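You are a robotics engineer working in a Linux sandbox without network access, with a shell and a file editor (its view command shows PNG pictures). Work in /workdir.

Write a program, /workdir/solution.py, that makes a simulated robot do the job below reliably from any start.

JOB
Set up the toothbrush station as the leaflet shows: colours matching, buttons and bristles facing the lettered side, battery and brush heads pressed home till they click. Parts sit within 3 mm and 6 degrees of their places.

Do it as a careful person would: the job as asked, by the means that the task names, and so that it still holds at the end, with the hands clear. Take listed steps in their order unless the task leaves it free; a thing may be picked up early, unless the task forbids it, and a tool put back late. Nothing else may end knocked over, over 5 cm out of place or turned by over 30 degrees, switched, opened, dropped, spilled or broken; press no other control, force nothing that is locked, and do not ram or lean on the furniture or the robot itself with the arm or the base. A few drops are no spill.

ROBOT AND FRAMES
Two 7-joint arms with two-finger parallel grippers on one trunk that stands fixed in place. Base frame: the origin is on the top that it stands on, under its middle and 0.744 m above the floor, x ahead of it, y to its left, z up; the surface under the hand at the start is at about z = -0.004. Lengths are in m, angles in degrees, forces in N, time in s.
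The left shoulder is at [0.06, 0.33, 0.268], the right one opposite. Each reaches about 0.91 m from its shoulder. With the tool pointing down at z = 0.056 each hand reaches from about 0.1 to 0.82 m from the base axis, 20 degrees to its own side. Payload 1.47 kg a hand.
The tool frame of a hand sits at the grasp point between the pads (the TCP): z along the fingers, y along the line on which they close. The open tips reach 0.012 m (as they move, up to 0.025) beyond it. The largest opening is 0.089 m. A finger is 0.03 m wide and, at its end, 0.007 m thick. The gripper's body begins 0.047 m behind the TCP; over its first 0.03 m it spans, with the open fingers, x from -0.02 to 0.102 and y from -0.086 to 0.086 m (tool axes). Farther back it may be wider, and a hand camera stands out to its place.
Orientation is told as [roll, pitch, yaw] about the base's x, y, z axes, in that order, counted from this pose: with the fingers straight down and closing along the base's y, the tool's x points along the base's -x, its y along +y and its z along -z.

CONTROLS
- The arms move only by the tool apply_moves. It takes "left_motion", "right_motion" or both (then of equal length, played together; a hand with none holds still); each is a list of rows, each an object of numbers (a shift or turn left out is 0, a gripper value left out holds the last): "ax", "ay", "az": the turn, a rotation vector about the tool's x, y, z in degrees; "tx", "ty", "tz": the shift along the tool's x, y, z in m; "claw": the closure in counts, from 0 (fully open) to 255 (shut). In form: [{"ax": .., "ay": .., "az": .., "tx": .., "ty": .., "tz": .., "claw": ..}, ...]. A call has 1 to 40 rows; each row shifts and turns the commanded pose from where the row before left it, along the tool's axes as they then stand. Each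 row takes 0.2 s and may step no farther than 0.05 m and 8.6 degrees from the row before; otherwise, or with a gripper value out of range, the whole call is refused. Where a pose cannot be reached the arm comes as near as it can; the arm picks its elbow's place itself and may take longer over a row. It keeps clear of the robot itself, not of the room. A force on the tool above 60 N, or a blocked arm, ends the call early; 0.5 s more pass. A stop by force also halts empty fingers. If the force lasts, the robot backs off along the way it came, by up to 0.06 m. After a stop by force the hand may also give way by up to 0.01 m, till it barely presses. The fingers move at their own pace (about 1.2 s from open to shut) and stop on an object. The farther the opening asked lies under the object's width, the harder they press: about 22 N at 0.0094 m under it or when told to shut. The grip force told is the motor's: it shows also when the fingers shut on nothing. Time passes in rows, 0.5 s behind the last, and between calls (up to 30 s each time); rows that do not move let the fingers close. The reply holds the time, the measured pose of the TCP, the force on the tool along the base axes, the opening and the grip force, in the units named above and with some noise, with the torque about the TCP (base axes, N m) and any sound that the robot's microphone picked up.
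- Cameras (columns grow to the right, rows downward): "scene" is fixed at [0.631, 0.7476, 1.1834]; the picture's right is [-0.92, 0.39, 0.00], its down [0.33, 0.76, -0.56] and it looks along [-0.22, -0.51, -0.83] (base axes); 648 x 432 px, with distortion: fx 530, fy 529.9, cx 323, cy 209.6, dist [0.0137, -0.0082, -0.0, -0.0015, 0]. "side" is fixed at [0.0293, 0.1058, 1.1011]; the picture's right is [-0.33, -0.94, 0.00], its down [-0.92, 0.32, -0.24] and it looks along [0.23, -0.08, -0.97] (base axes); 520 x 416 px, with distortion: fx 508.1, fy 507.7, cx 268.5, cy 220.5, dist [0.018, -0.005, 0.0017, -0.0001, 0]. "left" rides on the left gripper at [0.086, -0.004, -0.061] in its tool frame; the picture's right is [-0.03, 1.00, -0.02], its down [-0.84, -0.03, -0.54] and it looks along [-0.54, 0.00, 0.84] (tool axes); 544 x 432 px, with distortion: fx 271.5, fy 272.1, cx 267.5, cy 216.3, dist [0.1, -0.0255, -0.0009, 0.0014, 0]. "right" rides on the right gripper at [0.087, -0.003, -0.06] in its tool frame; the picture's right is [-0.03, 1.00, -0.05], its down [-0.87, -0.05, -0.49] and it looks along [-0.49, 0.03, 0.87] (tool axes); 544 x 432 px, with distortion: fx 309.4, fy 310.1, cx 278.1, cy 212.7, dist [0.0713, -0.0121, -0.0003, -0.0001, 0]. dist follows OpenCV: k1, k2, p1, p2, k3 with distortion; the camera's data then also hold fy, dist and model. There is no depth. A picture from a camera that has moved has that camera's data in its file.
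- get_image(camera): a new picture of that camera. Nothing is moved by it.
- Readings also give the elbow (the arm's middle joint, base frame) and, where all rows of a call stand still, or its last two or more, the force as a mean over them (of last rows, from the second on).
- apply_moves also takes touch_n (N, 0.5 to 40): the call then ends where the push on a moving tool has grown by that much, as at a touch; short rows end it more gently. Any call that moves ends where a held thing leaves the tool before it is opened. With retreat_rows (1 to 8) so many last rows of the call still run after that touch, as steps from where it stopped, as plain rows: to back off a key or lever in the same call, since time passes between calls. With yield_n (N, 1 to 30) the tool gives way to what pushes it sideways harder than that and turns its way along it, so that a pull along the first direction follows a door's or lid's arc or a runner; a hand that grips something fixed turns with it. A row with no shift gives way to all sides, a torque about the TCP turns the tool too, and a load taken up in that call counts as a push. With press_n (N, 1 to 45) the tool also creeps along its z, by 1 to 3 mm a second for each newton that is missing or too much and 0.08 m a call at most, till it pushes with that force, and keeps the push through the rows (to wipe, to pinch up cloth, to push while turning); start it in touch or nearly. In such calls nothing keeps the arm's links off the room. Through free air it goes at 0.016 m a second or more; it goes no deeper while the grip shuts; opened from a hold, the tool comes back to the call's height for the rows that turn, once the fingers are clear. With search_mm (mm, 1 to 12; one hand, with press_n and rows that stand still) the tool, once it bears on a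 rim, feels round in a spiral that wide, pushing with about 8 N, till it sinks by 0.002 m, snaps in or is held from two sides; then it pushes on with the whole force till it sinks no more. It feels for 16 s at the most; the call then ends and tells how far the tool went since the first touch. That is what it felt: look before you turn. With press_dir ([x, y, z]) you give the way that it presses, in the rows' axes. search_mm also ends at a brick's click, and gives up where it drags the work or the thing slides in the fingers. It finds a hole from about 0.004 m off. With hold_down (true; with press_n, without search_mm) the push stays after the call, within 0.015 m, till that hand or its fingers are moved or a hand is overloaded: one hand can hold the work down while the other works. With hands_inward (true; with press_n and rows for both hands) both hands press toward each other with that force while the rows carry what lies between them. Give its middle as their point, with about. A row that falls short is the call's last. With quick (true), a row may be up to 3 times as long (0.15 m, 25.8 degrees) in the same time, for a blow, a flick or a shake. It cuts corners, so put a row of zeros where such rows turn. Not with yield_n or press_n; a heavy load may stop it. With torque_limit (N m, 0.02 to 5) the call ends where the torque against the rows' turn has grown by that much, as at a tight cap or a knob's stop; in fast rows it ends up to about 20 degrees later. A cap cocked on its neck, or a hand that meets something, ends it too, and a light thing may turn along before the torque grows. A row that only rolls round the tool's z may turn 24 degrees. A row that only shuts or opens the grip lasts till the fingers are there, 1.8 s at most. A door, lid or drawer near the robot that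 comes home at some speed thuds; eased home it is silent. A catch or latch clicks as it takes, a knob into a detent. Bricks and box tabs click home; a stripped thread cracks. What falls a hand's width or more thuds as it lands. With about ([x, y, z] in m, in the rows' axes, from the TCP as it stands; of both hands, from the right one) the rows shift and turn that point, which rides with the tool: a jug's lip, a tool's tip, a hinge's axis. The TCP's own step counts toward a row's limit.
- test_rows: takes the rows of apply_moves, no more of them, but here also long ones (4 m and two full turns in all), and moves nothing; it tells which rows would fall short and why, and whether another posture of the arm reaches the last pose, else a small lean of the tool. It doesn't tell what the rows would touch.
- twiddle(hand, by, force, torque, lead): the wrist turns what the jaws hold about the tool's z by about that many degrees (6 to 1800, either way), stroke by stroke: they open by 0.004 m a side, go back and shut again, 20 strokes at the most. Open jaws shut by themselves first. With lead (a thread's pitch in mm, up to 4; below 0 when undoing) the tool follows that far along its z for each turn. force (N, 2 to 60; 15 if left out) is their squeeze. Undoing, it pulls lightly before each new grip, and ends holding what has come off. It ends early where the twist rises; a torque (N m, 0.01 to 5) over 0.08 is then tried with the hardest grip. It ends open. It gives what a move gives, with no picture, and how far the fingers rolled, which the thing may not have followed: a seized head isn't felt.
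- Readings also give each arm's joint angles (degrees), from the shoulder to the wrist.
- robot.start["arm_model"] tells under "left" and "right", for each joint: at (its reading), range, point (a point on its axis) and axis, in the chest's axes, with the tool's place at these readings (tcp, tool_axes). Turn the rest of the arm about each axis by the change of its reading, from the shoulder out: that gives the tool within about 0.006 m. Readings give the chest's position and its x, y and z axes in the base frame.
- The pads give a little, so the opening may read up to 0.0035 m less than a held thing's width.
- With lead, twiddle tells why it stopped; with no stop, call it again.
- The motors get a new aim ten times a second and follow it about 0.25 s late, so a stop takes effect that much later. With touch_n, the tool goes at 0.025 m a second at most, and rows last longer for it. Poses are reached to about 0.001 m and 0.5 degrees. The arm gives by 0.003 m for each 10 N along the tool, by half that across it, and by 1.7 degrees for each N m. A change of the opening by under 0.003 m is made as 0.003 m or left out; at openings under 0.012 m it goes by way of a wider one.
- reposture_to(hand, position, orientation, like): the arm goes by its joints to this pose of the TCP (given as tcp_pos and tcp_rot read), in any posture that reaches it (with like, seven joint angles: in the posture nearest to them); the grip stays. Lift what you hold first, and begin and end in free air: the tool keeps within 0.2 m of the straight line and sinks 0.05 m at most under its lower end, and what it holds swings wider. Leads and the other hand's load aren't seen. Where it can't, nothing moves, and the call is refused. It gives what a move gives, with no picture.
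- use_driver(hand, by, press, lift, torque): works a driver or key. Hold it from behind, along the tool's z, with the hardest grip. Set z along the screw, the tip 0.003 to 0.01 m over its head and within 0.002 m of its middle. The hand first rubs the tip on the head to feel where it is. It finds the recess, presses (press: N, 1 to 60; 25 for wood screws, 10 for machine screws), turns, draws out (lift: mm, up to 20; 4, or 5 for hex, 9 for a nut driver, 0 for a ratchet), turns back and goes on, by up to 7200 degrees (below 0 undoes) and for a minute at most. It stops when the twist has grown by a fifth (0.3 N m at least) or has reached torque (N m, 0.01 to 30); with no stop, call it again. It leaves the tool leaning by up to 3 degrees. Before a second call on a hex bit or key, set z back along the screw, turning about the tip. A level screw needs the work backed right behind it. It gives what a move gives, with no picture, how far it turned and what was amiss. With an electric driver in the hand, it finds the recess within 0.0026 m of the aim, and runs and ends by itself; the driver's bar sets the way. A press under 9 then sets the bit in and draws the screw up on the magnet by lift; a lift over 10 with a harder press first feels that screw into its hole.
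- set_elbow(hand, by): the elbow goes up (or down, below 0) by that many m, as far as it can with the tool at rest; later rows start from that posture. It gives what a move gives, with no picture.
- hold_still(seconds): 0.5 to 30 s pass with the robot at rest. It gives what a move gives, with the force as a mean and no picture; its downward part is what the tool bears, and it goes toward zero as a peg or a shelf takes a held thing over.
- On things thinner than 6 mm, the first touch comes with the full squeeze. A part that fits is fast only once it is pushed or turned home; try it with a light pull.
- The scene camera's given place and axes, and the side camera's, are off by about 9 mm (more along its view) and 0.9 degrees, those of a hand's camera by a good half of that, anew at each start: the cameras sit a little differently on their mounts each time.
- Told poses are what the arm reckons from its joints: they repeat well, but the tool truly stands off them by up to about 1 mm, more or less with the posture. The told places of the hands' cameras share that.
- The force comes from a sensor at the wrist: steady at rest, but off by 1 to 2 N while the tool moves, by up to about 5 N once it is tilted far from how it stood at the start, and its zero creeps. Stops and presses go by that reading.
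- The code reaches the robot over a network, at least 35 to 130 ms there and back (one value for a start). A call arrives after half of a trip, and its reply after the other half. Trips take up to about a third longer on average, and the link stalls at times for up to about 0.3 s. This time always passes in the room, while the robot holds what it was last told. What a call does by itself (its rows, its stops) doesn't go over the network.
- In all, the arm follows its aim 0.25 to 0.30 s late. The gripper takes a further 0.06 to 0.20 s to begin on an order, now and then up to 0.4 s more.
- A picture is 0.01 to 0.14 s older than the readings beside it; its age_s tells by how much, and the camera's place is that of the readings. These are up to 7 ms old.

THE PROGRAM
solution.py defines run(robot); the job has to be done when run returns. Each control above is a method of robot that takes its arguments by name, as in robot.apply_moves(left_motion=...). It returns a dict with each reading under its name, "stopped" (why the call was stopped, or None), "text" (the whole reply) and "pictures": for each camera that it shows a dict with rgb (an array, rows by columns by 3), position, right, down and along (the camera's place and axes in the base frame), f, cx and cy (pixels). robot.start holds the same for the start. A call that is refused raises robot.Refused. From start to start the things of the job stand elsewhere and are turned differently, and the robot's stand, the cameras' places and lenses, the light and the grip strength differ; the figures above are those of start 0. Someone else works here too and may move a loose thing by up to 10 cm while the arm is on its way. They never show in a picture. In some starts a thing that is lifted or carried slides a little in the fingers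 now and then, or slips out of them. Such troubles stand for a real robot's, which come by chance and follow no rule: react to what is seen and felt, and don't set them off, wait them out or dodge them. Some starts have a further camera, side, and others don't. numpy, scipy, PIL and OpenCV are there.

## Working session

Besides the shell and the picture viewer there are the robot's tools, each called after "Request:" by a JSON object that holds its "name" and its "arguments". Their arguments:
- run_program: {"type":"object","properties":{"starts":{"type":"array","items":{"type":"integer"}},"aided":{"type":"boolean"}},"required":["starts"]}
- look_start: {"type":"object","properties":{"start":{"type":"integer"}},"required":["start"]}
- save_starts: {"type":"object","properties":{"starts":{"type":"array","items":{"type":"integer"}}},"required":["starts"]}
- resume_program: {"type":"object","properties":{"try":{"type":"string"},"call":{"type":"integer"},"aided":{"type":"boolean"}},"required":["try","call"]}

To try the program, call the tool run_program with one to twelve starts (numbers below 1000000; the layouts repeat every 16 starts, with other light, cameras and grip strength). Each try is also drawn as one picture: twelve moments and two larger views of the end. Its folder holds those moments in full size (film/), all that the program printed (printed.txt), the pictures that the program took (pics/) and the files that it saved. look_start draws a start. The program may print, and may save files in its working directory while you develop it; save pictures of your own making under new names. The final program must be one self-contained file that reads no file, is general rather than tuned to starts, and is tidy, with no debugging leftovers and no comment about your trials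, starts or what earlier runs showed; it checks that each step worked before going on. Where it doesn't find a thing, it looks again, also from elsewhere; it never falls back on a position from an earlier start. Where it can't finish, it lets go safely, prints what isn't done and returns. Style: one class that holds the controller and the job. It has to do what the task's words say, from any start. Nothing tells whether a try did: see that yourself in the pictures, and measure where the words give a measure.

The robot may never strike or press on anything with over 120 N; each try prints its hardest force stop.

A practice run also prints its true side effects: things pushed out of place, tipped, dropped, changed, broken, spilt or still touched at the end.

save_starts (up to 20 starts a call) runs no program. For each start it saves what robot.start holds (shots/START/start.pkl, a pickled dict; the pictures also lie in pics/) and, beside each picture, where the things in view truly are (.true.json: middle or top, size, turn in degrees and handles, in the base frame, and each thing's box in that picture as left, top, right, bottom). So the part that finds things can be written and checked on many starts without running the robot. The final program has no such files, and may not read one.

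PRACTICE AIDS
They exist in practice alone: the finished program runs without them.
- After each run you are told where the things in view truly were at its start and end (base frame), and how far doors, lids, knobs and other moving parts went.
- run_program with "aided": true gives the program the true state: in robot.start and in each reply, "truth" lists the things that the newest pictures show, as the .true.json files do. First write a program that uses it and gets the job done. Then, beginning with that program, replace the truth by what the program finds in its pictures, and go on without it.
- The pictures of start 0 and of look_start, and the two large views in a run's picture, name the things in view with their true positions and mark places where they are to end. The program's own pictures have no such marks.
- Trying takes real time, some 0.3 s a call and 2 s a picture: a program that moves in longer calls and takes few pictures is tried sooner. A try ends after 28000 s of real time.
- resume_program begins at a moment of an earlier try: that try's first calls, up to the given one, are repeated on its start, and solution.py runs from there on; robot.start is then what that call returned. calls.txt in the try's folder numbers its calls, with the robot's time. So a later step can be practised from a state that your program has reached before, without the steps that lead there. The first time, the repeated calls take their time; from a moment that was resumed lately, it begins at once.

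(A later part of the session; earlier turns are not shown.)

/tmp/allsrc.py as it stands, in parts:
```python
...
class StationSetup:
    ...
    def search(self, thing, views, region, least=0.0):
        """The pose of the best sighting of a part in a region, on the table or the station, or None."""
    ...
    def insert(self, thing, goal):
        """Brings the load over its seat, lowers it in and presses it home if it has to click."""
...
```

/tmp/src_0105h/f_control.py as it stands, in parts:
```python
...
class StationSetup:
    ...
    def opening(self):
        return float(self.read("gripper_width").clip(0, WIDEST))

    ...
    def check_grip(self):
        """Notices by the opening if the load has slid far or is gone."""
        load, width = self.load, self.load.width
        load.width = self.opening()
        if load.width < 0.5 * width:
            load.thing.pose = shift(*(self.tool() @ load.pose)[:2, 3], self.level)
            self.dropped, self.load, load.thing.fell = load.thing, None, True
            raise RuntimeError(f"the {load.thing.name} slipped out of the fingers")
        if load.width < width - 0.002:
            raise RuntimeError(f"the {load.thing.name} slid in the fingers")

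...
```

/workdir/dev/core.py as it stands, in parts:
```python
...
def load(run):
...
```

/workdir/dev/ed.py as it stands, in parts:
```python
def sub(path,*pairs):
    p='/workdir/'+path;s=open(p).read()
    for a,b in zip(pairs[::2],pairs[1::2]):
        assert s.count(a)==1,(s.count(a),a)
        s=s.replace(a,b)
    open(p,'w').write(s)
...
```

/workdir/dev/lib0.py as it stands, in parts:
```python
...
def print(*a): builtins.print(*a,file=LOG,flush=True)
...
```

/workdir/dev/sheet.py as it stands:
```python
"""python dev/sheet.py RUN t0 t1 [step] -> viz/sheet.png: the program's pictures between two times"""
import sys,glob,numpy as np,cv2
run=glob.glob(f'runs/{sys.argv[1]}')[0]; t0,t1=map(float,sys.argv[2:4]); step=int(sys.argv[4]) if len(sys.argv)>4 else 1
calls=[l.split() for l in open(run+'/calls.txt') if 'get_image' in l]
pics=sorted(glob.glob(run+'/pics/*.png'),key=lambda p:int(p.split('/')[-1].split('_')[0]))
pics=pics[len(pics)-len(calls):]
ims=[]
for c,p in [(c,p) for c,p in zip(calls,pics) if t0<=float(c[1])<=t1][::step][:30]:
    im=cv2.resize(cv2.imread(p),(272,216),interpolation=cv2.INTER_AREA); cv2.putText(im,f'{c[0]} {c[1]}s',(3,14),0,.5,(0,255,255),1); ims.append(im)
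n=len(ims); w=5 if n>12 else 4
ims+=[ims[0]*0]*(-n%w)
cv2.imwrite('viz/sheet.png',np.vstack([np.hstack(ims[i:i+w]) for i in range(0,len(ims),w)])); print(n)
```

Request:
{"name": "run_program", "arguments": {"starts": [80,81,82,83,84,85,86,87], "aided": true}}

```text
start 80: the program ran to its end; ended at 1073 s after 808 calls; force stops 0; side effects: none; picture: runs/034_start80/film.png
truly, at the start (base frame, m): station base middle [0.304, 0.105, 0.018], turned 156.0 degrees; blue toothbrush handle middle [0.428, 0.335, 0.073], turned -89.0 degrees; blue brush collar middle [0.356, 0.303, 0.0], turned -144.0 degrees; pink toothbrush handle middle [0.3, 0.343, 0.073], turned -93.0 degrees; pink brush collar middle [0.397, 0.239, 0.0], turned -41.0 degrees; green toothbrush handle middle [0.364, 0.388, 0.073], turned -118.0 degrees; green brush collar middle [0.491, 0.422, 0.0], turned 120.0 degrees; floss box middle [0.554, -0.267, 0.018], turned 42.0 degrees; sand timer middle [0.5, 0.016, 0.034], turned -173.0 degrees; rinse cup middle [0.108, -0.197, 0.032], turned -134.0 degrees; brush head middle [0.357, -0.095, 0.044], turned -109.0 degrees; brush head middle [0.361, -0.162, 0.044], turned -73.0 degrees; brush head middle [0.346, -0.21, 0.044], turned -86.0 degrees; battery pack middle [0.351, -0.316, 0.007], turned 148.0 degrees; lid middle [0.73, -0.21, 0.263], turned -102.0 degrees; lid middle [0.695, 0.427, 0.103], turned -46.0 degrees
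truly, at the end (base frame, m): station base middle [0.305, 0.105, 0.018], turned 156.0 degrees; blue toothbrush handle middle [0.409, 0.085, 0.093], turned 154.0 degrees; blue brush collar middle [0.409, 0.085, 0.148], turned -171.0 degrees; pink toothbrush handle middle [0.357, 0.107, 0.093], turned 156.0 degrees; pink brush collar middle [0.357, 0.107, 0.148], turned -66.0 degrees; green toothbrush handle middle [0.305, 0.13, 0.093], turned 156.0 degrees; green brush collar middle [0.305, 0.13, 0.148], turned 67.0 degrees; floss box middle [0.25, 0.084, 0.039], turned 156.0 degrees; sand timer middle [0.19, 0.112, 0.055], turned -136.0 degrees; rinse cup middle [0.236, 0.158, 0.052], turned -172.0 degrees; brush head middle [0.358, 0.109, 0.19], turned 155.0 degrees; brush head middle [0.41, 0.087, 0.191], turned 155.0 degrees; brush head middle [0.306, 0.132, 0.19], turned 156.0 degrees; battery pack middle [0.357, 0.037, 0.033], turned -24.0 degrees; parts bin middle [0.411, -0.451, 0.064], turned -90.0 degrees; parts bin middle [0.402, 0.637, 0.064], turned -67.0 degrees

start 81: the program ran to its end; ended at 1268 s after 909 calls; force stops 0; side effects: none; picture: runs/034_start81/film.png
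truly, at the start (base frame, m): station base middle [0.22, 0.002, 0.019], turned -130.0 degrees; blue toothbrush handle middle [0.264, 0.232, 0.074], turned -93.0 degrees; blue brush collar middle [0.36, 0.269, 0.001], turned -157.0 degrees; pink toothbrush handle middle [0.391, 0.248, 0.074], turned -61.0 degrees; pink brush collar middle [0.287, 0.19, 0.001], turned 153.0 degrees; green toothbrush handle middle [0.427, 0.399, 0.074], turned -85.0 degrees; green brush collar middle [0.312, 0.286, 0.001], turned 109.0 degrees; floss box middle [0.397, -0.183, 0.019], turned -71.0 degrees; sand timer middle [0.444, -0.17, 0.035], turned -118.0 degrees; rinse cup middle [0.155, -0.212, 0.033], turned 168.0 degrees; brush head middle [0.332, -0.211, 0.045], turned -79.0 degrees; brush head middle [0.343, -0.271, 0.045], turned -72.0 degrees; brush head middle [0.358, -0.299, 0.045], turned -76.0 degrees; battery pack middle [0.454, -0.365, 0.008], turned -140.0 degrees; lid middle [0.666, -0.27, 0.264], turned -71.0 degrees; leaflet middle [0.563, 0.043, 0.125], turned -82.0 degrees
truly, at the end (base frame, m): station base middle [0.22, 0.002, 0.019], turned -130.0 degrees; blue toothbrush handle middle [0.269, 0.096, 0.094], turned -129.0 degrees; blue brush collar middle [0.269, 0.097, 0.148], turned 166.0 degrees; pink toothbrush handle middle [0.232, 0.052, 0.094], turned -129.0 degrees; pink brush collar middle [0.232, 0.053, 0.148], turned 129.0 degrees; green toothbrush handle middle [0.197, 0.009, 0.094], turned -130.0 degrees; green brush collar middle [0.197, 0.01, 0.148], turned 62.0 degrees; floss box middle [0.226, -0.057, 0.039], turned -129.0 degrees; sand timer middle [0.181, -0.107, 0.055], turned -82.0 degrees; rinse cup middle [0.151, -0.05, 0.053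], turned -172.0 degrees; brush head middle [0.195, 0.011, 0.191], turned -130.0 degrees; brush head middle [0.231, 0.054, 0.191], turned -129.0 degrees; brush head middle [0.267, 0.098, 0.191], turned -131.0 degrees; battery pack middle [0.3, 0.033, 0.034], turned 50.0 degrees; parts bin middle [0.348, 0.552, 0.062], turned -68.0 degrees; parts bin middle [0.418, -0.522, 0.062], turned -87.0 degrees

start 82: the program ran to its end; ended at 1366 s after 947 calls; force stops 0; side effects: none; picture: runs/034_start82/film.png
truly, at the start (base frame, m): station base middle [0.281, 0.068, 0.015], turned -52.0 degrees; blue toothbrush handle middle [0.338, 0.384, 0.069], turned -83.0 degrees; blue brush collar middle [0.449, 0.45, -0.003], turned -43.0 degrees; pink toothbrush handle middle [0.292, 0.293, 0.069], turned -83.0 degrees; pink brush collar middle [0.409, 0.375, -0.003], turned 112.0 degrees; green toothbrush handle middle [0.455, 0.268, 0.069], turned -82.0 degrees; green brush collar middle [0.356, 0.329, -0.003], turned 61.0 degrees; floss box middle [0.209, -0.287, 0.015], turned -173.0 degrees; sand timer middle [0.412, -0.129, 0.031], turned -60.0 degrees; rinse cup middle [0.169, -0.167, 0.029], turned 49.0 degrees; brush head middle [0.362, -0.157, 0.041], turned -92.0 degrees; brush head middle [0.357, -0.185, 0.041], turned -103.0 degrees; brush head middle [0.357, -0.226, 0.041], turned -80.0 degrees; battery pack middle [0.482, -0.317, 0.004], turned -41.0 degrees; leaflet middle [0.636, 0.073, 0.122], turned -92.0 degrees; lid middle [0.727, -0.29, 0.26], turned -105.0 degrees
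truly, at the end (base frame, m): station base middle [0.282, 0.068, 0.015], turned -53.0 degrees; blue toothbrush handle middle [0.201, 0.134, 0.089], turned -52.0 degrees; blue brush collar middle [0.202, 0.135, 0.143], turned -116.0 degrees; pink toothbrush handle middle [0.236, 0.09, 0.089], turned -51.0 degrees; pink brush collar middle [0.236, 0.09, 0.143], turned 45.0 degrees; green toothbrush handle middle [0.269, 0.047, 0.089], turned -50.0 degrees; green brush collar middle [0.269, 0.047, 0.143], turned 10.0 degrees; floss box middle [0.34, 0.06, 0.035], turned -53.0 degrees; sand timer middle [0.379, 0.007, 0.051], turned -39.0 degrees; rinse cup middle [0.317, -0.01, 0.049], turned 45.0 degrees; brush head middle [0.2, 0.133, 0.184], turned -52.0 degrees; brush head middle [0.234, 0.089, 0.185], turned -52.0 degrees; brush head middle [0.268, 0.046, 0.185], turned -52.0 degrees; battery pack middle [0.27, 0.152, 0.03], turned -53.0 degrees; parts bin middle [0.389, 0.587, 0.06], turned -84.0 degrees; parts bin middle [0.425, -0.436, 0.06], turned -117.0 degrees

start 83: the program ran to its end; ended at 1859 s after 1193 calls; force stops 0; side effects: none; picture: runs/034_start83/film.png
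truly, at the start (base frame, m): station base middle [0.329, 0.119, 0.018], turned -171.0 degrees; blue toothbrush handle middle [0.22, 0.324, 0.074], turned -36.0 degrees; blue brush collar middle [0.078, 0.188, 0.0], turned -51.0 degrees; pink toothbrush handle middle [0.356, 0.281, 0.074], turned -36.0 degrees; pink brush collar middle [0.09, 0.238, 0.0], turned -9.0 degrees; green toothbrush handle middle [0.267, 0.388, 0.074], turned -120.0 degrees; green brush collar middle [0.298, 0.256, 0.0], turned 178.0 degrees; floss box middle [0.438, -0.094, 0.018], turned -14.0 degrees; sand timer middle [0.111, 0.08, 0.035], turned -34.0 degrees; rinse cup middle [0.515, -0.148, 0.032], turned -153.0 degrees; brush head middle [0.336, -0.121, 0.045], turned -87.0 degrees; brush head middle [0.33, -0.158, 0.045], turned -91.0 degrees; brush head middle [0.336, -0.191, 0.045], turned -87.0 degrees; battery pack middle [0.231, -0.325, 0.007], turned 167.0 degrees; lid middle [0.685, -0.184, 0.263], turned -52.0 degrees; laundry detergent middle [0.685, -0.184, 0.138], turned -52.0 degrees
truly, at the end (base frame, m): station base middle [0.328, 0.119, 0.018], turned -171.0 degrees; blue toothbrush handle middle [0.428, 0.159, 0.095], turned -169.0 degrees; blue brush collar middle [0.428, 0.159, 0.15], turned -9.0 degrees; pink toothbrush handle middle [0.371, 0.15, 0.095], turned -170.0 degrees; pink brush collar middle [0.371, 0.15, 0.15], turned 41.0 degrees; green toothbrush handle middle [0.315, 0.141, 0.095], turned -171.0 degrees; green brush collar middle [0.316, 0.141, 0.15], turned 158.0 degrees; floss box middle [0.293, 0.07, 0.039], turned -171.0 degrees; sand timer middle [0.226, 0.062, 0.056], turned -55.0 degrees; rinse cup middle [0.24, 0.127, 0.053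], turned -99.0 degrees; brush head middle [0.428, 0.161, 0.193], turned -169.0 degrees; brush head middle [0.315, 0.143, 0.193], turned -171.0 degrees; brush head middle [0.371, 0.152, 0.193], turned -172.0 degrees; battery pack middle [0.41, 0.09, 0.034], turned 9.0 degrees; parts bin middle [0.295, 0.658, 0.055], turned -87.0 degrees; parts bin middle [0.414, -0.422, 0.055], turned -87.0 degrees
Setback: the floss slipped out of the fingers
Setback: the hand met something on its way
Setback: the pink collar slipped out of the fingers

start 84: the program ran to its end; ended at 1336 s after 934 calls; force stops 0; side effects: none; picture: runs/034_start84/film.png
truly, at the start (base frame, m): station base middle [0.242, -0.015, 0.014], turned 165.0 degrees; blue toothbrush handle middle [0.321, 0.237, 0.069], turned -113.0 degrees; blue brush collar middle [0.36, 0.196, -0.004], turned 48.0 degrees; pink toothbrush handle middle [0.431, 0.268, 0.069], turned -84.0 degrees; pink brush collar middle [0.319, 0.163, -0.004], turned 110.0 degrees; green toothbrush handle middle [0.231, 0.163, 0.069], turned -106.0 degrees; green brush collar middle [0.172, 0.204, -0.004], turned -154.0 degrees; floss box middle [0.133, -0.217, 0.014], turned -124.0 degrees; sand timer middle [0.48, -0.153, 0.03], turned 152.0 degrees; rinse cup middle [0.475, 0.09, 0.028], turned 177.0 degrees; brush head middle [0.375, -0.221, 0.041], turned -95.0 degrees; brush head middle [0.369, -0.298, 0.041], turned -90.0 degrees; brush head middle [0.385, -0.335, 0.041], turned -86.0 degrees; battery pack middle [0.511, -0.281, 0.003], turned -49.0 degrees; lid middle [0.705, -0.323, 0.259], turned -77.0 degrees; lid middle [0.699, 0.373, 0.103], turned -62.0 degrees
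truly, at the end (base frame, m): station base middle [0.243, -0.015, 0.014], turned 165.0 degrees; blue toothbrush handle middle [0.349, -0.02, 0.09], turned 164.0 degrees; blue brush collar middle [0.349, -0.021, 0.145], turned 17.0 degrees; pink toothbrush handle middle [0.295, -0.006, 0.09], turned 164.0 degrees; pink brush collar middle [0.295, -0.006, 0.145], turned 95.0 degrees; green toothbrush handle middle [0.24, 0.01, 0.09], turned 164.0 degrees; green brush collar middle [0.24, 0.01, 0.145], turned -137.0 degrees; floss box middle [0.19, -0.044, 0.035], turned 165.0 degrees; sand timer middle [0.127, -0.025, 0.051], turned -149.0 degrees; rinse cup middle [0.165, 0.027, 0.049], turned 131.0 degrees; brush head middle [0.295, -0.004, 0.189], turned 165.0 degrees; brush head middle [0.241, 0.012, 0.188], turned 164.0 degrees; brush head middle [0.35, -0.018, 0.188], turned 165.0 degrees; battery pack middle [0.305, -0.076, 0.029], turned -15.0 degrees; parts bin middle [0.373, 0.504, 0.058], turned -42.0 degrees; parts bin middle [0.419, -0.535, 0.058], turned -72.0 degrees

start 85: the program ran to its end; ended at 1322 s after 940 calls; force stops 0; side effects: none; picture: runs/034_start85/film.png
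truly, at the start (base frame, m): station base middle [0.212, -0.05, 0.018], turned -86.0 degrees; blue toothbrush handle middle [0.307, 0.247, 0.075], turned -72.0 degrees; blue brush collar middle [0.434, 0.034, 0.0], turned -152.0 degrees; pink toothbrush handle middle [0.348, 0.143, 0.075], turned -69.0 degrees; pink brush collar middle [0.483, -0.015, 0.0], turned 10.0 degrees; green toothbrush handle middle [0.425, 0.195, 0.075], turned -67.0 degrees; green brush collar middle [0.363, 0.181, 0.0], turned 13.0 degrees; floss box middle [0.127, -0.407, 0.018], turned 125.0 degrees; sand timer middle [0.462, -0.457, 0.035], turned -8.0 degrees; rinse cup middle [0.434, -0.365, 0.032], turned 110.0 degrees; brush head middle [0.356, -0.279, 0.045], turned -88.0 degrees; brush head middle [0.35, -0.336, 0.045], turned -79.0 degrees; brush head middle [0.345, -0.39, 0.045], turned -75.0 degrees; battery pack middle [0.214, -0.352, 0.006], turned 167.0 degrees; lid middle [0.669, -0.406, 0.262], turned -112.0 degrees; laundry detergent middle [0.669, -0.406, 0.137], turned -112.0 degrees
truly, at the end (base frame, m): station base middle [0.148, -0.098, 0.018], turned -86.0 degrees; blue toothbrush handle middle [0.117, 0.007, 0.097], turned -84.0 degrees; blue brush collar middle [0.118, 0.007, 0.153], turned 166.0 degrees; pink toothbrush handle middle [0.121, -0.051, 0.097], turned -85.0 degrees; pink brush collar middle [0.121, -0.051, 0.153], turned 4.0 degrees; green toothbrush handle middle [0.124, -0.11, 0.097], turned -88.0 degrees; green brush collar middle [0.124, -0.11, 0.153], turned -44.0 degrees; floss box middle [0.194, -0.139, 0.04], turned -87.0 degrees; sand timer middle [0.196, -0.207, 0.056], turned -5.0 degrees; rinse cup middle [0.132, -0.187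, 0.054], turned 38.0 degrees; brush head middle [0.115, 0.007, 0.197], turned -84.0 degrees; brush head middle [0.119, -0.051, 0.197], turned -84.0 degrees; brush head middle [0.122, -0.11, 0.197], turned -88.0 degrees; battery pack middle [0.186, -0.017, 0.034], turned -87.0 degrees; parts bin middle [0.353, 0.492, 0.057], turned -86.0 degrees; parts bin middle [0.394, -0.613, 0.057], turned -78.0 degrees
Setback: the station base is not seen clearly

start 86: the program ran to its end; ended at 1646 s after 1086 calls; force stops 0; side effects: none; picture: runs/034_start86/film.png
truly, at the start (base frame, m): station base middle [0.26, 0.05, 0.015], turned -80.0 degrees; blue toothbrush handle middle [0.307, 0.431, 0.07], turned -81.0 degrees; blue brush collar middle [0.164, 0.415, -0.003], turned 137.0 degrees; pink toothbrush handle middle [0.196, 0.231, 0.07], turned -56.0 degrees; pink brush collar middle [0.369, 0.114, -0.003], turned -65.0 degrees; green toothbrush handle middle [0.264, 0.274, 0.07], turned -73.0 degrees; green brush collar middle [0.361, 0.068, -0.003], turned 179.0 degrees; floss box middle [0.379, -0.391, 0.015], turned -1.0 degrees; sand timer middle [0.301, -0.369, 0.031], turned -94.0 degrees; rinse cup middle [0.449, 0.014, 0.029], turned 102.0 degrees; brush head middle [0.316, -0.171, 0.042], turned -72.0 degrees; brush head middle [0.317, -0.212, 0.042], turned -83.0 degrees; brush head middle [0.323, -0.257, 0.042], turned -78.0 degrees; battery pack middle [0.11, 0.055, 0.004], turned 136.0 degrees; leaflet middle [0.599, 0.073, 0.129], turned -89.0 degrees; lid middle [0.595, 0.4, 0.102], turned -37.0 degrees
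truly, at the end (base frame, m): station base middle [0.257, 0.05, 0.015], turned -79.0 degrees; blue toothbrush handle middle [0.214, 0.148, 0.091], turned -77.0 degrees; blue brush collar middle [0.214, 0.148, 0.146], turned 73.0 degrees; pink toothbrush handle middle [0.225, 0.092, 0.091], turned -80.0 degrees; pink brush collar middle [0.225, 0.092, 0.146], turned -85.0 degrees; green toothbrush handle middle [0.236, 0.036, 0.091], turned -78.0 degrees; green brush collar middle [0.236, 0.036, 0.146], turned 161.0 degrees; floss box middle [0.306, 0.017, 0.036], turned 101.0 degrees; sand timer middle [0.317, -0.048, 0.052], turned -84.0 degrees; rinse cup middle [0.254, -0.037, 0.05], turned 113.0 degrees; brush head middle [0.212, 0.147, 0.188], turned -78.0 degrees; brush head middle [0.234, 0.036, 0.189], turned -78.0 degrees; brush head middle [0.223, 0.091, 0.188], turned -80.0 degrees; battery pack middle [0.283, 0.133, 0.03], turned -79.0 degrees; parts bin middle [0.306, 0.588, 0.052], turned -84.0 degrees; parts bin middle [0.38, -0.503, 0.052], turned -87.0 degrees
Setback: the blue handle slipped out of the fingers
Setback: the blue handle slipped out of the fingers
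Setback: the blue handle is no longer where it was

start 87: the program ran to its end; ended at 1178 s after 843 calls; force stops 0; side effects: none; picture: runs/034_start87/film.png
truly, at the start (base frame, m): station base middle [0.279, -0.084, 0.019], turned 177.0 degrees; blue toothbrush handle middle [0.307, 0.197, 0.075], turned -102.0 degrees; blue brush collar middle [0.529, 0.019, 0.001], turned 110.0 degrees; pink toothbrush handle middle [0.276, 0.152, 0.075], turned -99.0 degrees; pink brush collar middle [0.309, 0.087, 0.001], turned 122.0 degrees; green toothbrush handle middle [0.362, 0.168, 0.075], turned -107.0 degrees; green brush collar middle [0.361, 0.337, 0.001], turned 80.0 degrees; floss box middle [0.304, -0.513, 0.019], turned -136.0 degrees; sand timer middle [0.495, -0.054, 0.035], turned -69.0 degrees; rinse cup middle [0.493, -0.345, 0.033], turned 38.0 degrees; brush head middle [0.352, -0.323, 0.046], turned -114.0 degrees; brush head middle [0.322, -0.363, 0.046], turned -87.0 degrees; brush head middle [0.325, -0.405, 0.046], turned -88.0 degrees; battery pack middle [0.165, -0.454, 0.007], turned 133.0 degrees; leaflet middle [0.665, -0.149, 0.131], turned -95.0 degrees; lid middle [0.723, 0.23, 0.104], turned -104.0 degrees
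truly, at the end (base frame, m): station base middle [0.279, -0.084, 0.019], turned 177.0 degrees; blue toothbrush handle middle [0.385, -0.066, 0.096], turned 177.0 degrees; blue brush collar middle [0.385, -0.066, 0.151], turned 92.0 degrees; pink toothbrush handle middle [0.328, -0.062, 0.096], turned 179.0 degrees; pink brush collar middle [0.328, -0.062, 0.151], turned 99.0 degrees; green toothbrush handle middle [0.271, -0.06, 0.096], turned 178.0 degrees; green brush collar middle [0.271, -0.06, 0.151], turned 31.0 degrees; floss box middle [0.233, -0.124, 0.04], turned 177.0 degrees; sand timer middle [0.166, -0.118, 0.056], turned -103.0 degrees; rinse cup middle [0.194, -0.057, 0.054], turned 110.0 degrees; brush head middle [0.386, -0.064, 0.194], turned 177.0 degrees; brush head middle [0.328, -0.06, 0.194], turned 177.0 degrees; brush head middle [0.271, -0.058, 0.194], turned 177.0 degrees; battery pack middle [0.353, -0.13, 0.034], turned -3.0 degrees; parts bin middle [0.34, -0.651, 0.061], turned -93.0 degrees; parts bin middle [0.454, 0.458, 0.061], turned -94.0 degrees
```

```bash
cd /workdir && grep -n "TROUBLE" runs/034_start83/log.txt | cut -c1-200; n=$(grep -n "met something" runs/034_start83/log.txt | head -1 | cut -d: -f1); sed -n "$((n-14)),$((n+3))p" runs/034_start83/log.txt | cut -c1-230; grep -h END runs/034_*/log.txt
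```

```text
349:[323 502] TROUBLE the floss slipped out of the fingers attempt>step>move_on>insert>travel>advance>follow>arrived>check_grip
616:[579 918] TROUBLE the hand met something on its way attempt>step>move_on>insert>travel>advance
897:[838 1402] TROUBLE the pink collar slipped out of the fingers attempt>step>move_on>insert>peck>lower>follow>arrived>check_grip
[564 889] travel 0.2 0.279 spin 171
[565 891]     . apply l 4  [0.2444, 0.2822, 0.3285] [0.1, 8.0, 19.5] F [0.3, 0.0, -0.4] w 0.0437 q [  50  -58  -22  139  -12  101 -124] 
[566 895]     . repos l 0  [0.274, 0.2885, 0.2541] [0.1, -14.9, -155.4] F [0.5, -0.1, -0.3] w 0.0437 q [  3 -41   0 146   7  88  27] 
[568 896]     . apply l 2  [0.2742, 0.2887, 0.2034] [0.1, -14.9, -155.5] F [0.2, 0.0, -0.3] w 0.0437 q [  3 -40   0 153   7  79  26] 
[569 899]     . apply l 2 {'touch_n': 6} [0.2261, 0.3268, 0.1964] [0.1, -14.9, -155.5] F [0.5, -0.3, -0.3] w 0.0437 q [ -1 -52  -4 161   2  85  21] 
[570 899]   fit 107 blue handle [84] q 0.86 sh 1.00 d [-0.6 -0.1  0. ] [-0. -0. -0.] [ 0.2197  0.3238 -0.0029] yaw -35.6 lean 0.0
[572 903]     . apply l 3 {'touch_n': 6} [0.2253, 0.3269, 0.1126] [-0.2, -15.3, -155.5] F [0.2, -0.2, -0.1] w 0.0437 q [ -1 -45  -4 171   2  68  19] 
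[573 905]     . apply l 1  [0.2252, 0.3269, 0.1125] [-0.3, -15.3, -155.5] F [0.3, 0.0, -0.1] w 0.0223 q [ -1 -45  -4 172   2  68  19] 
[573 905] gripped 0.0252 0.0223
[575 906]     . apply l 1  [0.2255, 0.3269, 0.1432] [-0.2, -15.2, -155.5] F [0.6, 0.0, 0.1] w 0.0204 q [ -1 -48  -4 168   2  75  20] 
[575 906] travel 0.0 0.291 spin -126
[577 911]     . apply l 22  [0.4147, 0.1263, 0.2909] [0.1, -15.2, 68.5] F [0.4, 0.1, -0.9] w 0.0187 q [ 32 -11   6 118 -14  77 -70] 
[578 917]     . apply l 3 {'touch_n': 6} [0.4233, 0.1476, 0.1864] [0.1, -15.3, 68.7] F [0.5, 0.5, 0.5] w 0.0187 q [ 30  -7   4 132 -17  60 -68] {'stopped': "stopped in row 3 (left hand): TOUCH"}
[579 918]     . apply l 1 {'touch_n': 20} [0.4207, 0.1434, 0.2078] [0.0, -14.7, 68.7] F [0.6, 0.1, -0.8] w 0.0187 q [ 30  -8   4 130 -15  63 -69] 
[579 918] TROUBLE the hand met something on its way attempt>step>move_on>insert>travel>advance
[579 918] STATE
[581 919]     . apply l 1  [0.42, 0.1442, 0.2477] [0.1, -14.8, 68.7] F [0.5, 0.0, -0.9] w 0.0187 q [ 30 -11   4 125 -14  69 -71] 
[583 919] travel 0.1 0.291 spin 34
[808 1073] END real 1034 cpu 163 undone []
[909 1268] END real 1241 cpu 209 undone []
[947 1366] END real 1306 cpu 201 undone []
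[1193 1859] END real 1723 cpu 333 undone []
[934 1336] END real 1298 cpu 212 undone []
[940 1322] END real 1265 cpu 208 undone []
[1086 1646] END real 1607 cpu 327 undone []
[843 1178] END real 1140 cpu 178 undone []
```

```bash
cd /workdir && python - <<'E'
import glob,re
n=0
for f in sorted(glob.glob('runs/02[35]_*/log.txt')+glob.glob('runs/034_*/log.txt')):
    w0=None
    for l in open(f):
        if ' PLAN ' in l: name=l.split('PLAN ')[1].split(' cost')[0]
        if ' gripped ' in l: w0=float(l.split()[-1]);ws=[];n+=1;at=l.split()[0]
        elif w0 and (m:=re.search(r' w ([\d.]+) q',l)):
            w=float(m[1])
            if w>w0+.003 or (ws and w>ws[-1]+.003):
                if ws and min(ws)<w0-.001 and min(ws)>.5*w0: print(f[5:16],at,name,w0,[x for i,x in enumerate(ws) if i==0 or abs(x-ws[i-1])>.00025])
                w0=None
            else: ws.append(w)
print(n)
E
```

```text
023_start35 [438 green handle 0.0224 [0.0187, 0.018]
025_start62 [494 pink handle 0.0241 [0.0241, 0.0221]
034_start83 [573 blue handle 0.0223 [0.0204, 0.0187]
382
```

```bash
cd /workdir && python - <<'E'
import sys; sys.path.insert(0,'dev')
from ed import *
sub('src/f_control.py','''        load, width = self.load, self.load.width
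        load.width = self.opening()
        if load.width < 0.5 * width:
''','''        load, width = self.load, self.opening()
        if width < 0.5 * load.width:
''','''        if load.width < width - 0.002:
''','''        if width < load.width - 0.002:
            load.width = width
''')
E
grep -n "load.width" src/*.py | cut -c1-170; python dev/build.py
```

```text
src/f_control.py:60:        if width < 0.5 * load.width:
src/f_control.py:64:        if width < load.width - 0.002:
src/f_control.py:65:            load.width = width
src/h_job.py:208:        self.grip(load.width + play)
src/h_job.py:238:        self.let_go(max(0.013, 0.036 - self.load.width))
src/h_job.py:447:            hold = Record(tool=self.hand.aim, width=self.load.width, cost=0, roll=self.read("joint angles")[6])
2208 lines
```

Request:
{"name": "run_program", "arguments": {"starts": [88,89,90,91,92,93,94,95], "aided": true}}

```text
start 88: the program ran to its end; ended at 1399 s after 936 calls; force stops 0; side effects: none; picture: runs/035_start88/film.png
truly, at the start (base frame, m): station base middle [0.195, 0.073, 0.022], turned 85.0 degrees; blue toothbrush handle middle [0.541, 0.309, 0.078], turned -93.0 degrees; blue brush collar middle [0.443, 0.306, 0.003], turned -16.0 degrees; pink toothbrush handle middle [0.355, 0.089, 0.078], turned -59.0 degrees; pink brush collar middle [0.455, 0.08, 0.003], turned 63.0 degrees; green toothbrush handle middle [0.508, 0.229, 0.078], turned -86.0 degrees; green brush collar middle [0.41, 0.311, 0.003], turned -53.0 degrees; floss box middle [0.368, -0.037, 0.022], turned 80.0 degrees; sand timer middle [0.19, -0.361, 0.038], turned 107.0 degrees; rinse cup middle [0.451, -0.322, 0.036], turned -141.0 degrees; brush head middle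 [0.334, -0.234, 0.049], turned -96.0 degrees; brush head middle [0.333, -0.283, 0.049], turned -104.0 degrees; brush head middle [0.341, -0.318, 0.049], turned -80.0 degrees; battery pack middle [0.393, -0.371, 0.01], turned -45.0 degrees; lid middle [0.676, -0.394, 0.266], turned -134.0 degrees; leaflet middle [0.682, -0.037, 0.136], turned -96.0 degrees
truly, at the end (base frame, m): station base middle [0.195, 0.073, 0.022], turned 85.0 degrees; blue toothbrush handle middle [0.211, -0.036, 0.1], turned 84.0 degrees; blue brush collar middle [0.211, -0.036, 0.156], turned -81.0 degrees; pink toothbrush handle middle [0.215, 0.022, 0.1], turned 87.0 degrees; pink brush collar middle [0.215, 0.022, 0.156], turned 25.0 degrees; green toothbrush handle middle [0.221, 0.081, 0.1], turned 85.0 degrees; green brush collar middle [0.22, 0.081, 0.156], turned -103.0 degrees; floss box middle [0.156, 0.12, 0.043], turned 85.0 degrees; sand timer middle [0.164, 0.188, 0.06], turned 81.0 degrees; rinse cup middle [0.225, 0.158, 0.057], turned -77.0 degrees; brush head middle [0.217, 0.022, 0.2], turned 87.0 degrees; brush head middle [0.223, 0.081, 0.2], turned 86.0 degrees; brush head middle [0.213, -0.036, 0.2], turned 84.0 degrees; battery pack middle [0.146, -0.001, 0.038], turned 85.0 degrees; parts bin middle [0.353, -0.498, 0.061], turned -113.0 degrees; parts bin middle [0.455, 0.557, 0.061], turned -91.0 degrees
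Setback: the battery is no longer where it was

start 89: the program ran to its end; ended at 1318 s after 907 calls; force stops 0; side effects: none; picture: runs/035_start89/film.png
truly, at the start (base frame, m): station base middle [0.299, -0.064, 0.013], turned -1.0 degrees; blue toothbrush handle middle [0.373, 0.254, 0.067], turned -55.0 degrees; blue brush collar middle [0.487, 0.028, -0.005], turned 136.0 degrees; pink toothbrush handle middle [0.331, 0.181, 0.067], turned -115.0 degrees; pink brush collar middle [0.359, 0.354, -0.005], turned 28.0 degrees; green toothbrush handle middle [0.241, 0.209, 0.067], turned -116.0 degrees; green brush collar middle [0.312, 0.394, -0.005], turned 148.0 degrees; floss box middle [0.508, -0.315, 0.013], turned -60.0 degrees; sand timer middle [0.33, 0.115, 0.028], turned 95.0 degrees; rinse cup middle [0.385, -0.297, 0.026], turned -16.0 degrees; brush head middle [0.303, -0.243, 0.039], turned -107.0 degrees; brush head middle [0.295, -0.29, 0.039], turned -85.0 degrees; brush head middle [0.29, -0.347, 0.039], turned -91.0 degrees; battery pack middle [0.347, -0.452, 0.001], turned 122.0 degrees; lid middle [0.61, -0.439, 0.258], turned -70.0 degrees; laundry detergent middle [0.61, -0.439, 0.133], turned -70.0 degrees
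truly, at the end (base frame, m): station base middle [0.299, -0.064, 0.013], turned -1.0 degrees; blue toothbrush handle middle [0.197, -0.085, 0.087], turned 0.0 degrees; blue brush collar middle [0.197, -0.085, 0.141], turned 105.0 degrees; pink toothbrush handle middle [0.252, -0.086, 0.087], turned 0.0 degrees; pink brush collar middle [0.252, -0.087, 0.141], turned -48.0 degrees; green toothbrush handle middle [0.308, -0.087, 0.087], turned 0.0 degrees; green brush collar middle [0.308, -0.087, 0.141], turned 148.0 degrees; floss box middle [0.342, -0.024, 0.033], turned -1.0 degrees; sand timer middle [0.407, -0.026, 0.049], turned 95.0 degrees; rinse cup middle [0.382, -0.085, 0.047], turned 13.0 degrees; brush head middle [0.197, -0.087, 0.183], turned 2.0 degrees; brush head middle [0.308, -0.089, 0.182], turned 2.0 degrees; brush head middle [0.252, -0.088, 0.182], turned 1.0 degrees; battery pack middle [0.225, -0.022, 0.027], turned -1.0 degrees; parts bin middle [0.307, -0.587, 0.058], turned -97.0 degrees; lid middle [0.61, -0.439, 0.258], turned -70.0 degrees
Setback: the fingers met something beside the battery

start 90: the program ran to its end; ended at 1352 s after 960 calls; force stops 0; side effects: none; picture: runs/035_start90/film.png
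truly, at the start (base frame, m): station base middle [0.329, 0.063, 0.02], turned -90.0 degrees; blue toothbrush handle middle [0.452, 0.402, 0.078], turned -126.0 degrees; blue brush collar middle [0.228, 0.288, 0.001], turned 71.0 degrees; pink toothbrush handle middle [0.275, 0.257, 0.078], turned -75.0 degrees; pink brush collar middle [0.125, 0.461, 0.001], turned -6.0 degrees; green toothbrush handle middle [0.359, 0.339, 0.078], turned -119.0 degrees; green brush collar middle [0.469, 0.084, 0.001], turned -63.0 degrees; floss box middle [0.151, -0.092, 0.02], turned 143.0 degrees; sand timer middle [0.477, -0.254, 0.037], turned 34.0 degrees; rinse cup middle [0.537, -0.268, 0.035], turned 108.0 degrees; brush head middle [0.358, -0.174, 0.048], turned -81.0 degrees; brush head middle [0.344, -0.207, 0.048], turned -105.0 degrees; brush head middle [0.352, -0.251, 0.048], turned -76.0 degrees; battery pack middle [0.152, 0.004, 0.008], turned -33.0 degrees; lid middle [0.665, -0.318, 0.264], turned -46.0 degrees; leaflet middle [0.61, 0.067, 0.129], turned -90.0 degrees
truly, at the end (base frame, m): station base middle [0.328, 0.063, 0.02], turned -89.0 degrees; blue toothbrush handle middle [0.302, 0.172, 0.1], turned -88.0 degrees; blue brush collar middle [0.302, 0.173, 0.158], turned 58.0 degrees; pink toothbrush handle middle [0.303, 0.113, 0.1], turned -89.0 degrees; pink brush collar middle [0.303, 0.113, 0.158], turned -95.0 degrees; green toothbrush handle middle [0.304, 0.053, 0.1], turned -89.0 degrees; green brush collar middle [0.304, 0.052, 0.158], turned -81.0 degrees; floss box middle [0.372, 0.019, 0.042], turned 91.0 degrees; sand timer middle [0.372, -0.051, 0.059], turned 64.0 degrees; rinse cup middle [0.307, -0.028, 0.057], turned 139.0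 degrees; brush head middle [0.302, 0.053, 0.203], turned -89.0 degrees; brush head middle [0.3, 0.172, 0.203], turned -88.0 degrees; brush head middle [0.301, 0.113, 0.203], turned -89.0 degrees; battery pack middle [0.371, 0.143, 0.036], turned 91.0 degrees; parts bin middle [0.386, -0.485, 0.059], turned -83.0 degrees; parts bin middle [0.396, 0.578, 0.059], turned -100.0 degrees
Setback: the battery slipped out of the fingers

start 91: the program ran to its end; ended at 2140 s after 1567 calls; force stops 0; side effects: none; picture: runs/035_start91/film.png
truly, at the start (base frame, m): station base middle [0.319, -0.094, 0.021], turned -162.0 degrees; blue toothbrush handle middle [0.447, 0.147, 0.076], turned -92.0 degrees; blue brush collar middle [0.276, 0.104, 0.003], turned 77.0 degrees; pink toothbrush handle middle [0.443, 0.197, 0.076], turned -95.0 degrees; pink brush collar middle [0.161, 0.037, 0.003], turned 92.0 degrees; green toothbrush handle middle [0.393, 0.196, 0.076], turned -56.0 degrees; green brush collar middle [0.311, 0.236, 0.003], turned 14.0 degrees; floss box middle [0.2, -0.277, 0.021], turned -82.0 degrees; sand timer middle [0.107, -0.258, 0.037], turned 71.0 degrees; rinse cup middle [0.425, -0.451, 0.035], turned -68.0 degrees; brush head middle [0.344, -0.319, 0.048], turned -107.0 degrees; brush head middle [0.324, -0.341, 0.048], turned -95.0 degrees; brush head middle [0.347, -0.417, 0.048], turned -100.0 degrees; battery pack middle [0.261, -0.48, 0.01], turned 64.0 degrees; lid middle [0.639, -0.43, 0.266], turned -125.0 degrees; laundry detergent middle [0.639, -0.43, 0.141], turned -125.0 degrees
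truly, at the end (base frame, m): station base middle [0.323, -0.098, 0.021], turned -162.0 degrees; blue toothbrush handle middle [0.415, -0.044, 0.097], turned -160.0 degrees; blue brush collar middle [0.414, -0.045, 0.152], turned 80.0 degrees; pink toothbrush handle middle [0.361, -0.061, 0.097], turned -162.0 degrees; pink brush collar middle [0.361, -0.061, 0.152], turned 109.0 degrees; green toothbrush handle middle [0.307, -0.079, 0.097], turned -164.0 degrees; green brush collar middle [0.307, -0.079, 0.152], turned -29.0 degrees; floss box middle [0.295, -0.15, 0.042], turned -162.0 degrees; sand timer middle [0.232, -0.169, 0.058], turned 43.0 degrees; rinse cup middle [0.236, -0.103, 0.056], turned 13.0 degrees; brush head middle [0.36, -0.059, 0.194], turned -162.0 degrees; brush head middle [0.414, -0.042, 0.194], turned -162.0 degrees; brush head middle [0.306, -0.077, 0.194], turned -163.0 degrees; battery pack middle [0.407, -0.114, 0.037], turned -162.0 degrees; parts bin middle [0.334, 0.465, 0.057], turned -93.0 degrees; parts bin middle [0.391, -0.644, 0.057], turned -90.0 degrees
Setback: the arm does not reach its goal
Setback: the fingers met something beside the timer
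Setback: the floss does not go in
Setback: the green handle's head slipped out of the fingers

start 92: the program ran to its end; ended at 1206 s after 856 calls; force stops 0; side effects: none; picture: runs/035_start92/film.png
truly, at the start (base frame, m): station base middle [0.198, -0.037, 0.022], turned 73.0 degrees; blue toothbrush handle middle [0.272, 0.167, 0.08], turned -82.0 degrees; blue brush collar middle [0.427, 0.175, 0.003], turned 92.0 degrees; pink toothbrush handle middle [0.349, 0.083, 0.08], turned -88.0 degrees; pink brush collar middle [0.355, 0.221, 0.003], turned 83.0 degrees; green toothbrush handle middle [0.277, 0.247, 0.08], turned -110.0 degrees; green brush collar middle [0.114, 0.172, 0.003], turned -53.0 degrees; floss box middle [0.49, -0.131, 0.022], turned 163.0 degrees; sand timer middle [0.31, -0.119, 0.039], turned 40.0 degrees; rinse cup middle [0.475, -0.364, 0.036], turned 149.0 degrees; brush head middle [0.356, -0.325, 0.049], turned -85.0 degrees; brush head middle [0.358, -0.355, 0.049], turned -78.0 degrees; brush head middle [0.347, -0.407, 0.049], turned -79.0 degrees; battery pack middle [0.453, -0.081, 0.01], turned 32.0 degrees; lid middle [0.694, -0.406, 0.265], turned -107.0 degrees; laundry detergent middle [0.694, -0.406, 0.14], turned -107.0 degrees
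truly, at the end (base frame, m): station base middle [0.198, -0.037, 0.022], turned 73.0 degrees; blue toothbrush handle middle [0.189, -0.15, 0.102], turned 73.0 degrees; blue brush collar middle [0.189, -0.149, 0.159], turned 46.0 degrees; pink toothbrush handle middle [0.207, -0.093, 0.102], turned 73.0 degrees; pink brush collar middle [0.207, -0.093, 0.159], turned 36.0 degrees; green toothbrush handle middle [0.224, -0.036, 0.102], turned 73.0 degrees; green brush collar middle [0.224, -0.035, 0.159], turned -40.0 degrees; floss box middle [0.17, 0.019, 0.044], turned 73.0 degrees; sand timer middle [0.192, 0.085, 0.061], turned 67.0 degrees; rinse cup middle [0.246, 0.043, 0.058], turned -138.0 degrees; brush head middle [0.226, -0.036, 0.204], turned 73.0 degrees; brush head middle [0.191, -0.15, 0.204], turned 73.0 degrees; brush head middle [0.209, -0.093, 0.204], turned 73.0 degrees; battery pack middle [0.132, -0.1, 0.038], turned -107.0 degrees; parts bin middle [0.363, 0.459, 0.058], turned -89.0 degrees; parts bin middle [0.408, -0.652, 0.058], turned -89.0 degrees

start 93: the program ran to its end; ended at 1295 s after 875 calls; force stops 0; side effects: none; picture: runs/035_start93/film.png
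truly, at the start (base frame, m): station base middle [0.194, -0.02, 0.013], turned -84.0 degrees; blue toothbrush handle middle [0.35, 0.297, 0.067], turned -55.0 degrees; blue brush collar middle [0.352, 0.193, -0.005], turned -65.0 degrees; pink toothbrush handle middle [0.363, 0.416, 0.067], turned -66.0 degrees; pink brush collar middle [0.262, 0.489, -0.005], turned 136.0 degrees; green toothbrush handle middle [0.362, 0.114, 0.067], turned -62.0 degrees; green brush collar middle [0.477, 0.049, -0.005], turned -178.0 degrees; floss box middle [0.237, -0.313, 0.013], turned -169.0 degrees; sand timer middle [0.209, -0.273, 0.028], turned -29.0 degrees; rinse cup middle [0.095, -0.217, 0.026], turned 101.0 degrees; brush head middle [0.376, -0.198, 0.039], turned -102.0 degrees; brush head middle [0.381, -0.254, 0.039], turned -68.0 degrees; brush head middle [0.394, -0.3, 0.039], turned -95.0 degrees; battery pack middle [0.468, -0.235, 0.001], turned -130.0 degrees; laundry detergent middle [0.684, -0.256, 0.133], turned -100.0 degrees; parts bin middle [0.429, -0.459, 0.058], turned -101.0 degrees
truly, at the end (base frame, m): station base middle [0.194, -0.02, 0.013], turned -84.0 degrees; blue toothbrush handle middle [0.16, 0.08, 0.088], turned -81.0 degrees; blue brush collar middle [0.161, 0.08, 0.142], turned -122.0 degrees; pink toothbrush handle middle [0.166, 0.024, 0.088], turned -84.0 degrees; pink brush collar middle [0.166, 0.025, 0.142], turned 111.0 degrees; green toothbrush handle middle [0.171, -0.032, 0.088], turned -84.0 degrees; green brush collar middle [0.172, -0.032, 0.142], turned 143.0 degrees; floss box middle [0.24, -0.057, 0.033], turned 96.0 degrees; sand timer middle [0.245, -0.123, 0.049], turned -22.0 degrees; rinse cup middle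 [0.182, -0.105, 0.047], turned 122.0 degrees; brush head middle [0.17, -0.032, 0.184], turned -84.0 degrees; brush head middle [0.164, 0.024, 0.184], turned -85.0 degrees; brush head middle [0.158, 0.08, 0.183], turned -86.0 degrees; battery pack middle [0.227, 0.059, 0.028], turned -84.0 degrees; parts bin middle [0.351, 0.613, 0.058], turned -84.0 degrees; parts bin middle [0.429, -0.459, 0.058], turned -101.0 degrees
Setback: the blue collar is no longer where it was

start 94: the program ran to its end; ended at 2523 s after 1743 calls; force stops 0; side effects: none; picture: runs/035_start94/film.png
truly, at the start (base frame, m): station base middle [0.202, -0.122, 0.016], turned 2.0 degrees; blue toothbrush handle middle [0.189, 0.09, 0.071], turned -97.0 degrees; blue brush collar middle [0.303, 0.364, -0.002], turned 110.0 degrees; pink toothbrush handle middle [0.296, 0.17, 0.071], turned -52.0 degrees; pink brush collar middle [0.417, 0.315, -0.002], turned -7.0 degrees; green toothbrush handle middle [0.424, 0.231, 0.071], turned -99.0 degrees; green brush collar middle [0.431, 0.12, -0.002], turned 91.0 degrees; floss box middle [0.188, -0.423, 0.016], turned 43.0 degrees; sand timer middle [0.486, -0.159, 0.032], turned 149.0 degrees; rinse cup middle [0.4, 0.023, 0.03], turned -107.0 degrees; brush head middle [0.334, -0.305, 0.043], turned -100.0 degrees; brush head middle [0.32, -0.33, 0.043], turned -104.0 degrees; brush head middle [0.316, -0.431, 0.043], turned -102.0 degrees; battery pack middle [0.374, -0.287, 0.004], turned -82.0 degrees; lid middle [0.633, -0.428, 0.26], turned -131.0 degrees; lid middle [0.624, 0.263, 0.108], turned -39.0 degrees
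truly, at the end (base frame, m): station base middle [0.194, -0.12, 0.016], turned 6.0 degrees; blue toothbrush handle middle [0.092, -0.155, 0.092], turned 3.0 degrees; blue brush collar middle [0.092, -0.154, 0.147], turned -144.0 degrees; pink toothbrush handle middle [0.149, -0.149, 0.092], turned 5.0 degrees; pink brush collar middle [0.149, -0.149, 0.147], turned -32.0 degrees; green toothbrush handle middle [0.206, -0.142, 0.092], turned 6.0 degrees; green brush collar middle [0.206, -0.143, 0.147], turned 49.0 degrees; floss box middle [0.233, -0.075, 0.037], turned -174.0 degrees; sand timer middle [0.299, -0.069, 0.053], turned 21.0 degrees; rinse cup middle [0.281, -0.132, 0.051], turned -109.0 degrees; brush head middle [0.149, -0.151, 0.191], turned 6.0 degrees; brush head middle [0.092, -0.157, 0.191], turned 4.0 degrees; brush head middle [0.206, -0.144, 0.19], turned 6.0 degrees; battery pack middle [0.114, -0.086, 0.031], turned 6.0 degrees; parts bin middle [0.347, -0.58, 0.052], turned -122.0 degrees; parts bin middle [0.377, 0.485, 0.052], turned -90.0 degrees
Setback: the station base is not in sight
Setback: the station base is not in sight
Setback: the station base is not in sight
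Setback: the battery slipped out of the fingers
Setback: the floss does not go in
Setback: the pink handle slipped out of the fingers
Setback: the pink handle slid in the fingers
Setback: the timer slipped out of the fingers
Setback: there is no room to take the green handle's head

start 95: the program ran to its end; ended at 2053 s after 1426 calls; force stops 0; side effects: none; picture: runs/035_start95/film.png
truly, at the start (base frame, m): station base middle [0.319, 0.101, 0.014], turned -90.0 degrees; blue toothbrush handle middle [0.453, 0.4, 0.068], turned -52.0 degrees; blue brush collar middle [0.334, 0.352, -0.003], turned -97.0 degrees; pink toothbrush handle middle [0.486, 0.209, 0.068], turned -113.0 degrees; pink brush collar middle [0.405, 0.373, -0.003], turned -119.0 degrees; green toothbrush handle middle [0.267, 0.275, 0.068], turned -110.0 degrees; green brush collar middle [0.212, 0.196, -0.003], turned -77.0 degrees; floss box middle [0.208, 0.043, 0.014], turned -160.0 degrees; sand timer middle [0.432, -0.252, 0.03], turned -30.0 degrees; rinse cup middle [0.269, -0.245, 0.028], turned -91.0 degrees; brush head middle [0.339, -0.16, 0.041], turned -100.0 degrees; brush head middle [0.329, -0.254, 0.041], turned -81.0 degrees; brush head middle [0.344, -0.297, 0.041], turned -91.0 degrees; battery pack middle [0.452, 0.059, 0.003], turned 116.0 degrees; laundry detergent middle [0.684, -0.327, 0.135], turned -82.0 degrees; leaflet middle [0.638, 0.081, 0.12], turned -93.0 degrees
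truly, at the end (base frame, m): station base middle [0.321, 0.102, 0.014], turned -90.0 degrees; blue toothbrush handle middle [0.298, 0.204, 0.089], turned -88.0 degrees; blue brush collar middle [0.299, 0.204, 0.142], turned -125.0 degrees; pink toothbrush handle middle [0.299, 0.148, 0.089], turned -89.0 degrees; pink brush collar middle [0.299, 0.148, 0.142], turned -162.0 degrees; green toothbrush handle middle [0.298, 0.093, 0.089], turned -90.0 degrees; green brush collar middle [0.298, 0.093, 0.142], turned -107.0 degrees; floss box middle [0.361, 0.061, 0.035], turned -90.0 degrees; sand timer middle [0.36, -0.004, 0.05], turned -1.0 degrees; rinse cup middle [0.301, 0.02, 0.048], turned -43.0 degrees; brush head middle [0.296, 0.093, 0.183], turned -89.0 degrees; brush head middle [0.296, 0.204, 0.183], turned -89.0 degrees; brush head middle [0.297, 0.148, 0.183], turned -89.0 degrees; battery pack middle [0.362, 0.176, 0.029], turned 90.0 degrees; parts bin middle [0.385, -0.512, 0.057], turned -92.0 degrees; parts bin middle [0.421, 0.576, 0.057], turned -92.0 degrees
Setback: the cup is no longer where it was
Setback: the green handle slid in the fingers
Setback: the green handle slipped out of the fingers
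Setback: the arm does not reach its goal
Setback: the green collar slipped out of the fingers
```

```bash
cd /workdir && grep -n "def find_base" -A42 src/*.py | cut -d- -f3- | cut -c1-150; grep -n "TROUBLE\|calibration" runs/035_start94/log.txt | cut -c1-220 | head -14; python dev/sheet.py 035_start94 0 42
```

```text
src/d_search.py:174:def find_base(views, level):
    """A rough pose of the station base, from its row of coloured sockets."""
    best, least = None, 0.03
    for (first, _), (middle, _), (last, _) in itertools.product(
            *(spots(views, colour, 0.04, True, level + 0.035, 8) for colour in SOCKETS)):
        error = (np.linalg.norm(middle - (first + last) / 2)
                 + abs(np.linalg.norm(last - first) - 0.115))
        if error < least:
            least = error
            best = (shift(*(first + middle + last) / 3, level) @ turn("z", heading(last - first))
                    @ shift(*-np.array(SOCKETS["pink"]) * MM))
    return best


def clutter(views, level, known):
    """Heights that are enough for all else on the table, outside the known cells.

    What is narrow is taken to be flat, what is bulky to be tall, and paper to lean back.
    """
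    table, dim, white = (amount / (seen + 0.3) for amount, seen in (
        np.sum(list(sweep(views, colour, level)), axis=0) for colour in ("table", "dim", "white")))
    labels, _ = ndimage.label((table + 0.45 * dim > 0.22) | known)
    covered = labels != np.bincount(labels[labels > 0]).argmax()
    covered &= ~known
    bulky = covered & (gaps(gaps(~covered) > 0.04) < 0.058)
    paper = cv2.blur(white * bulky, (15, 15)) > 0.6 * cv2.blur(bulky * 1.0, (15, 15))
    tall = np.where(paper, np.minimum(0.03 + 2.5 * gaps(~bulky), 0.29), 0.29)
    return np.where(bulky, tall, 0.012 * covered)


53:[38 49] TROUBLE the station base is not in sight attempt>step>get_ready
88:[78 91] TROUBLE the station base is not in sight attempt>step>get_ready
123:[118 141] TROUBLE the station base is not in sight attempt>step>get_ready
175:[186 218] calibration [ 0.202  -0.1222 -0.0061] 2.4 0.9534 0.73 [array([-3.7, -3.5, 12.6, -0.7,  0.6,  0. ]), array([-1. , -2.2, -9.5,  0.5, -0.5, -0.4])]
207:[216 282] calibration [ 0.2019 -0.1222 -0.0065] 2.5 0.9539 0.71 [array([-3.2, -3.4, 12.6, -0.6,  0.5,  0. ]), array([-2. , -4. , -9.4,  0.2, -0.3, -0.4])]
303:[309 457] TROUBLE the battery slipped out of the fingers attempt>step>move_on>insert>travel>advance>follow>arrived>check_grip
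523:[486 702] TROUBLE the floss does not go in attempt>step>move_on>insert
712:[655 925] TROUBLE the pink handle slipped out of the fingers attempt>step>move_on>insert>travel>advance>follow>arrived>check_grip
807:[762 1122] TROUBLE the pink handle slid in the fingers attempt>step>recover>make_room>set_aside>set_down>travel>advance>follow>arrived>check_grip
1106:[997 1460] TROUBLE the timer slipped out of the fingers attempt>step>move_on>insert>travel>advance>follow>arrived>check_grip
1791:[1610 2327] TROUBLE there is no room to take the green handle's head attempt>step>move_on>make_room>set_aside
6
```

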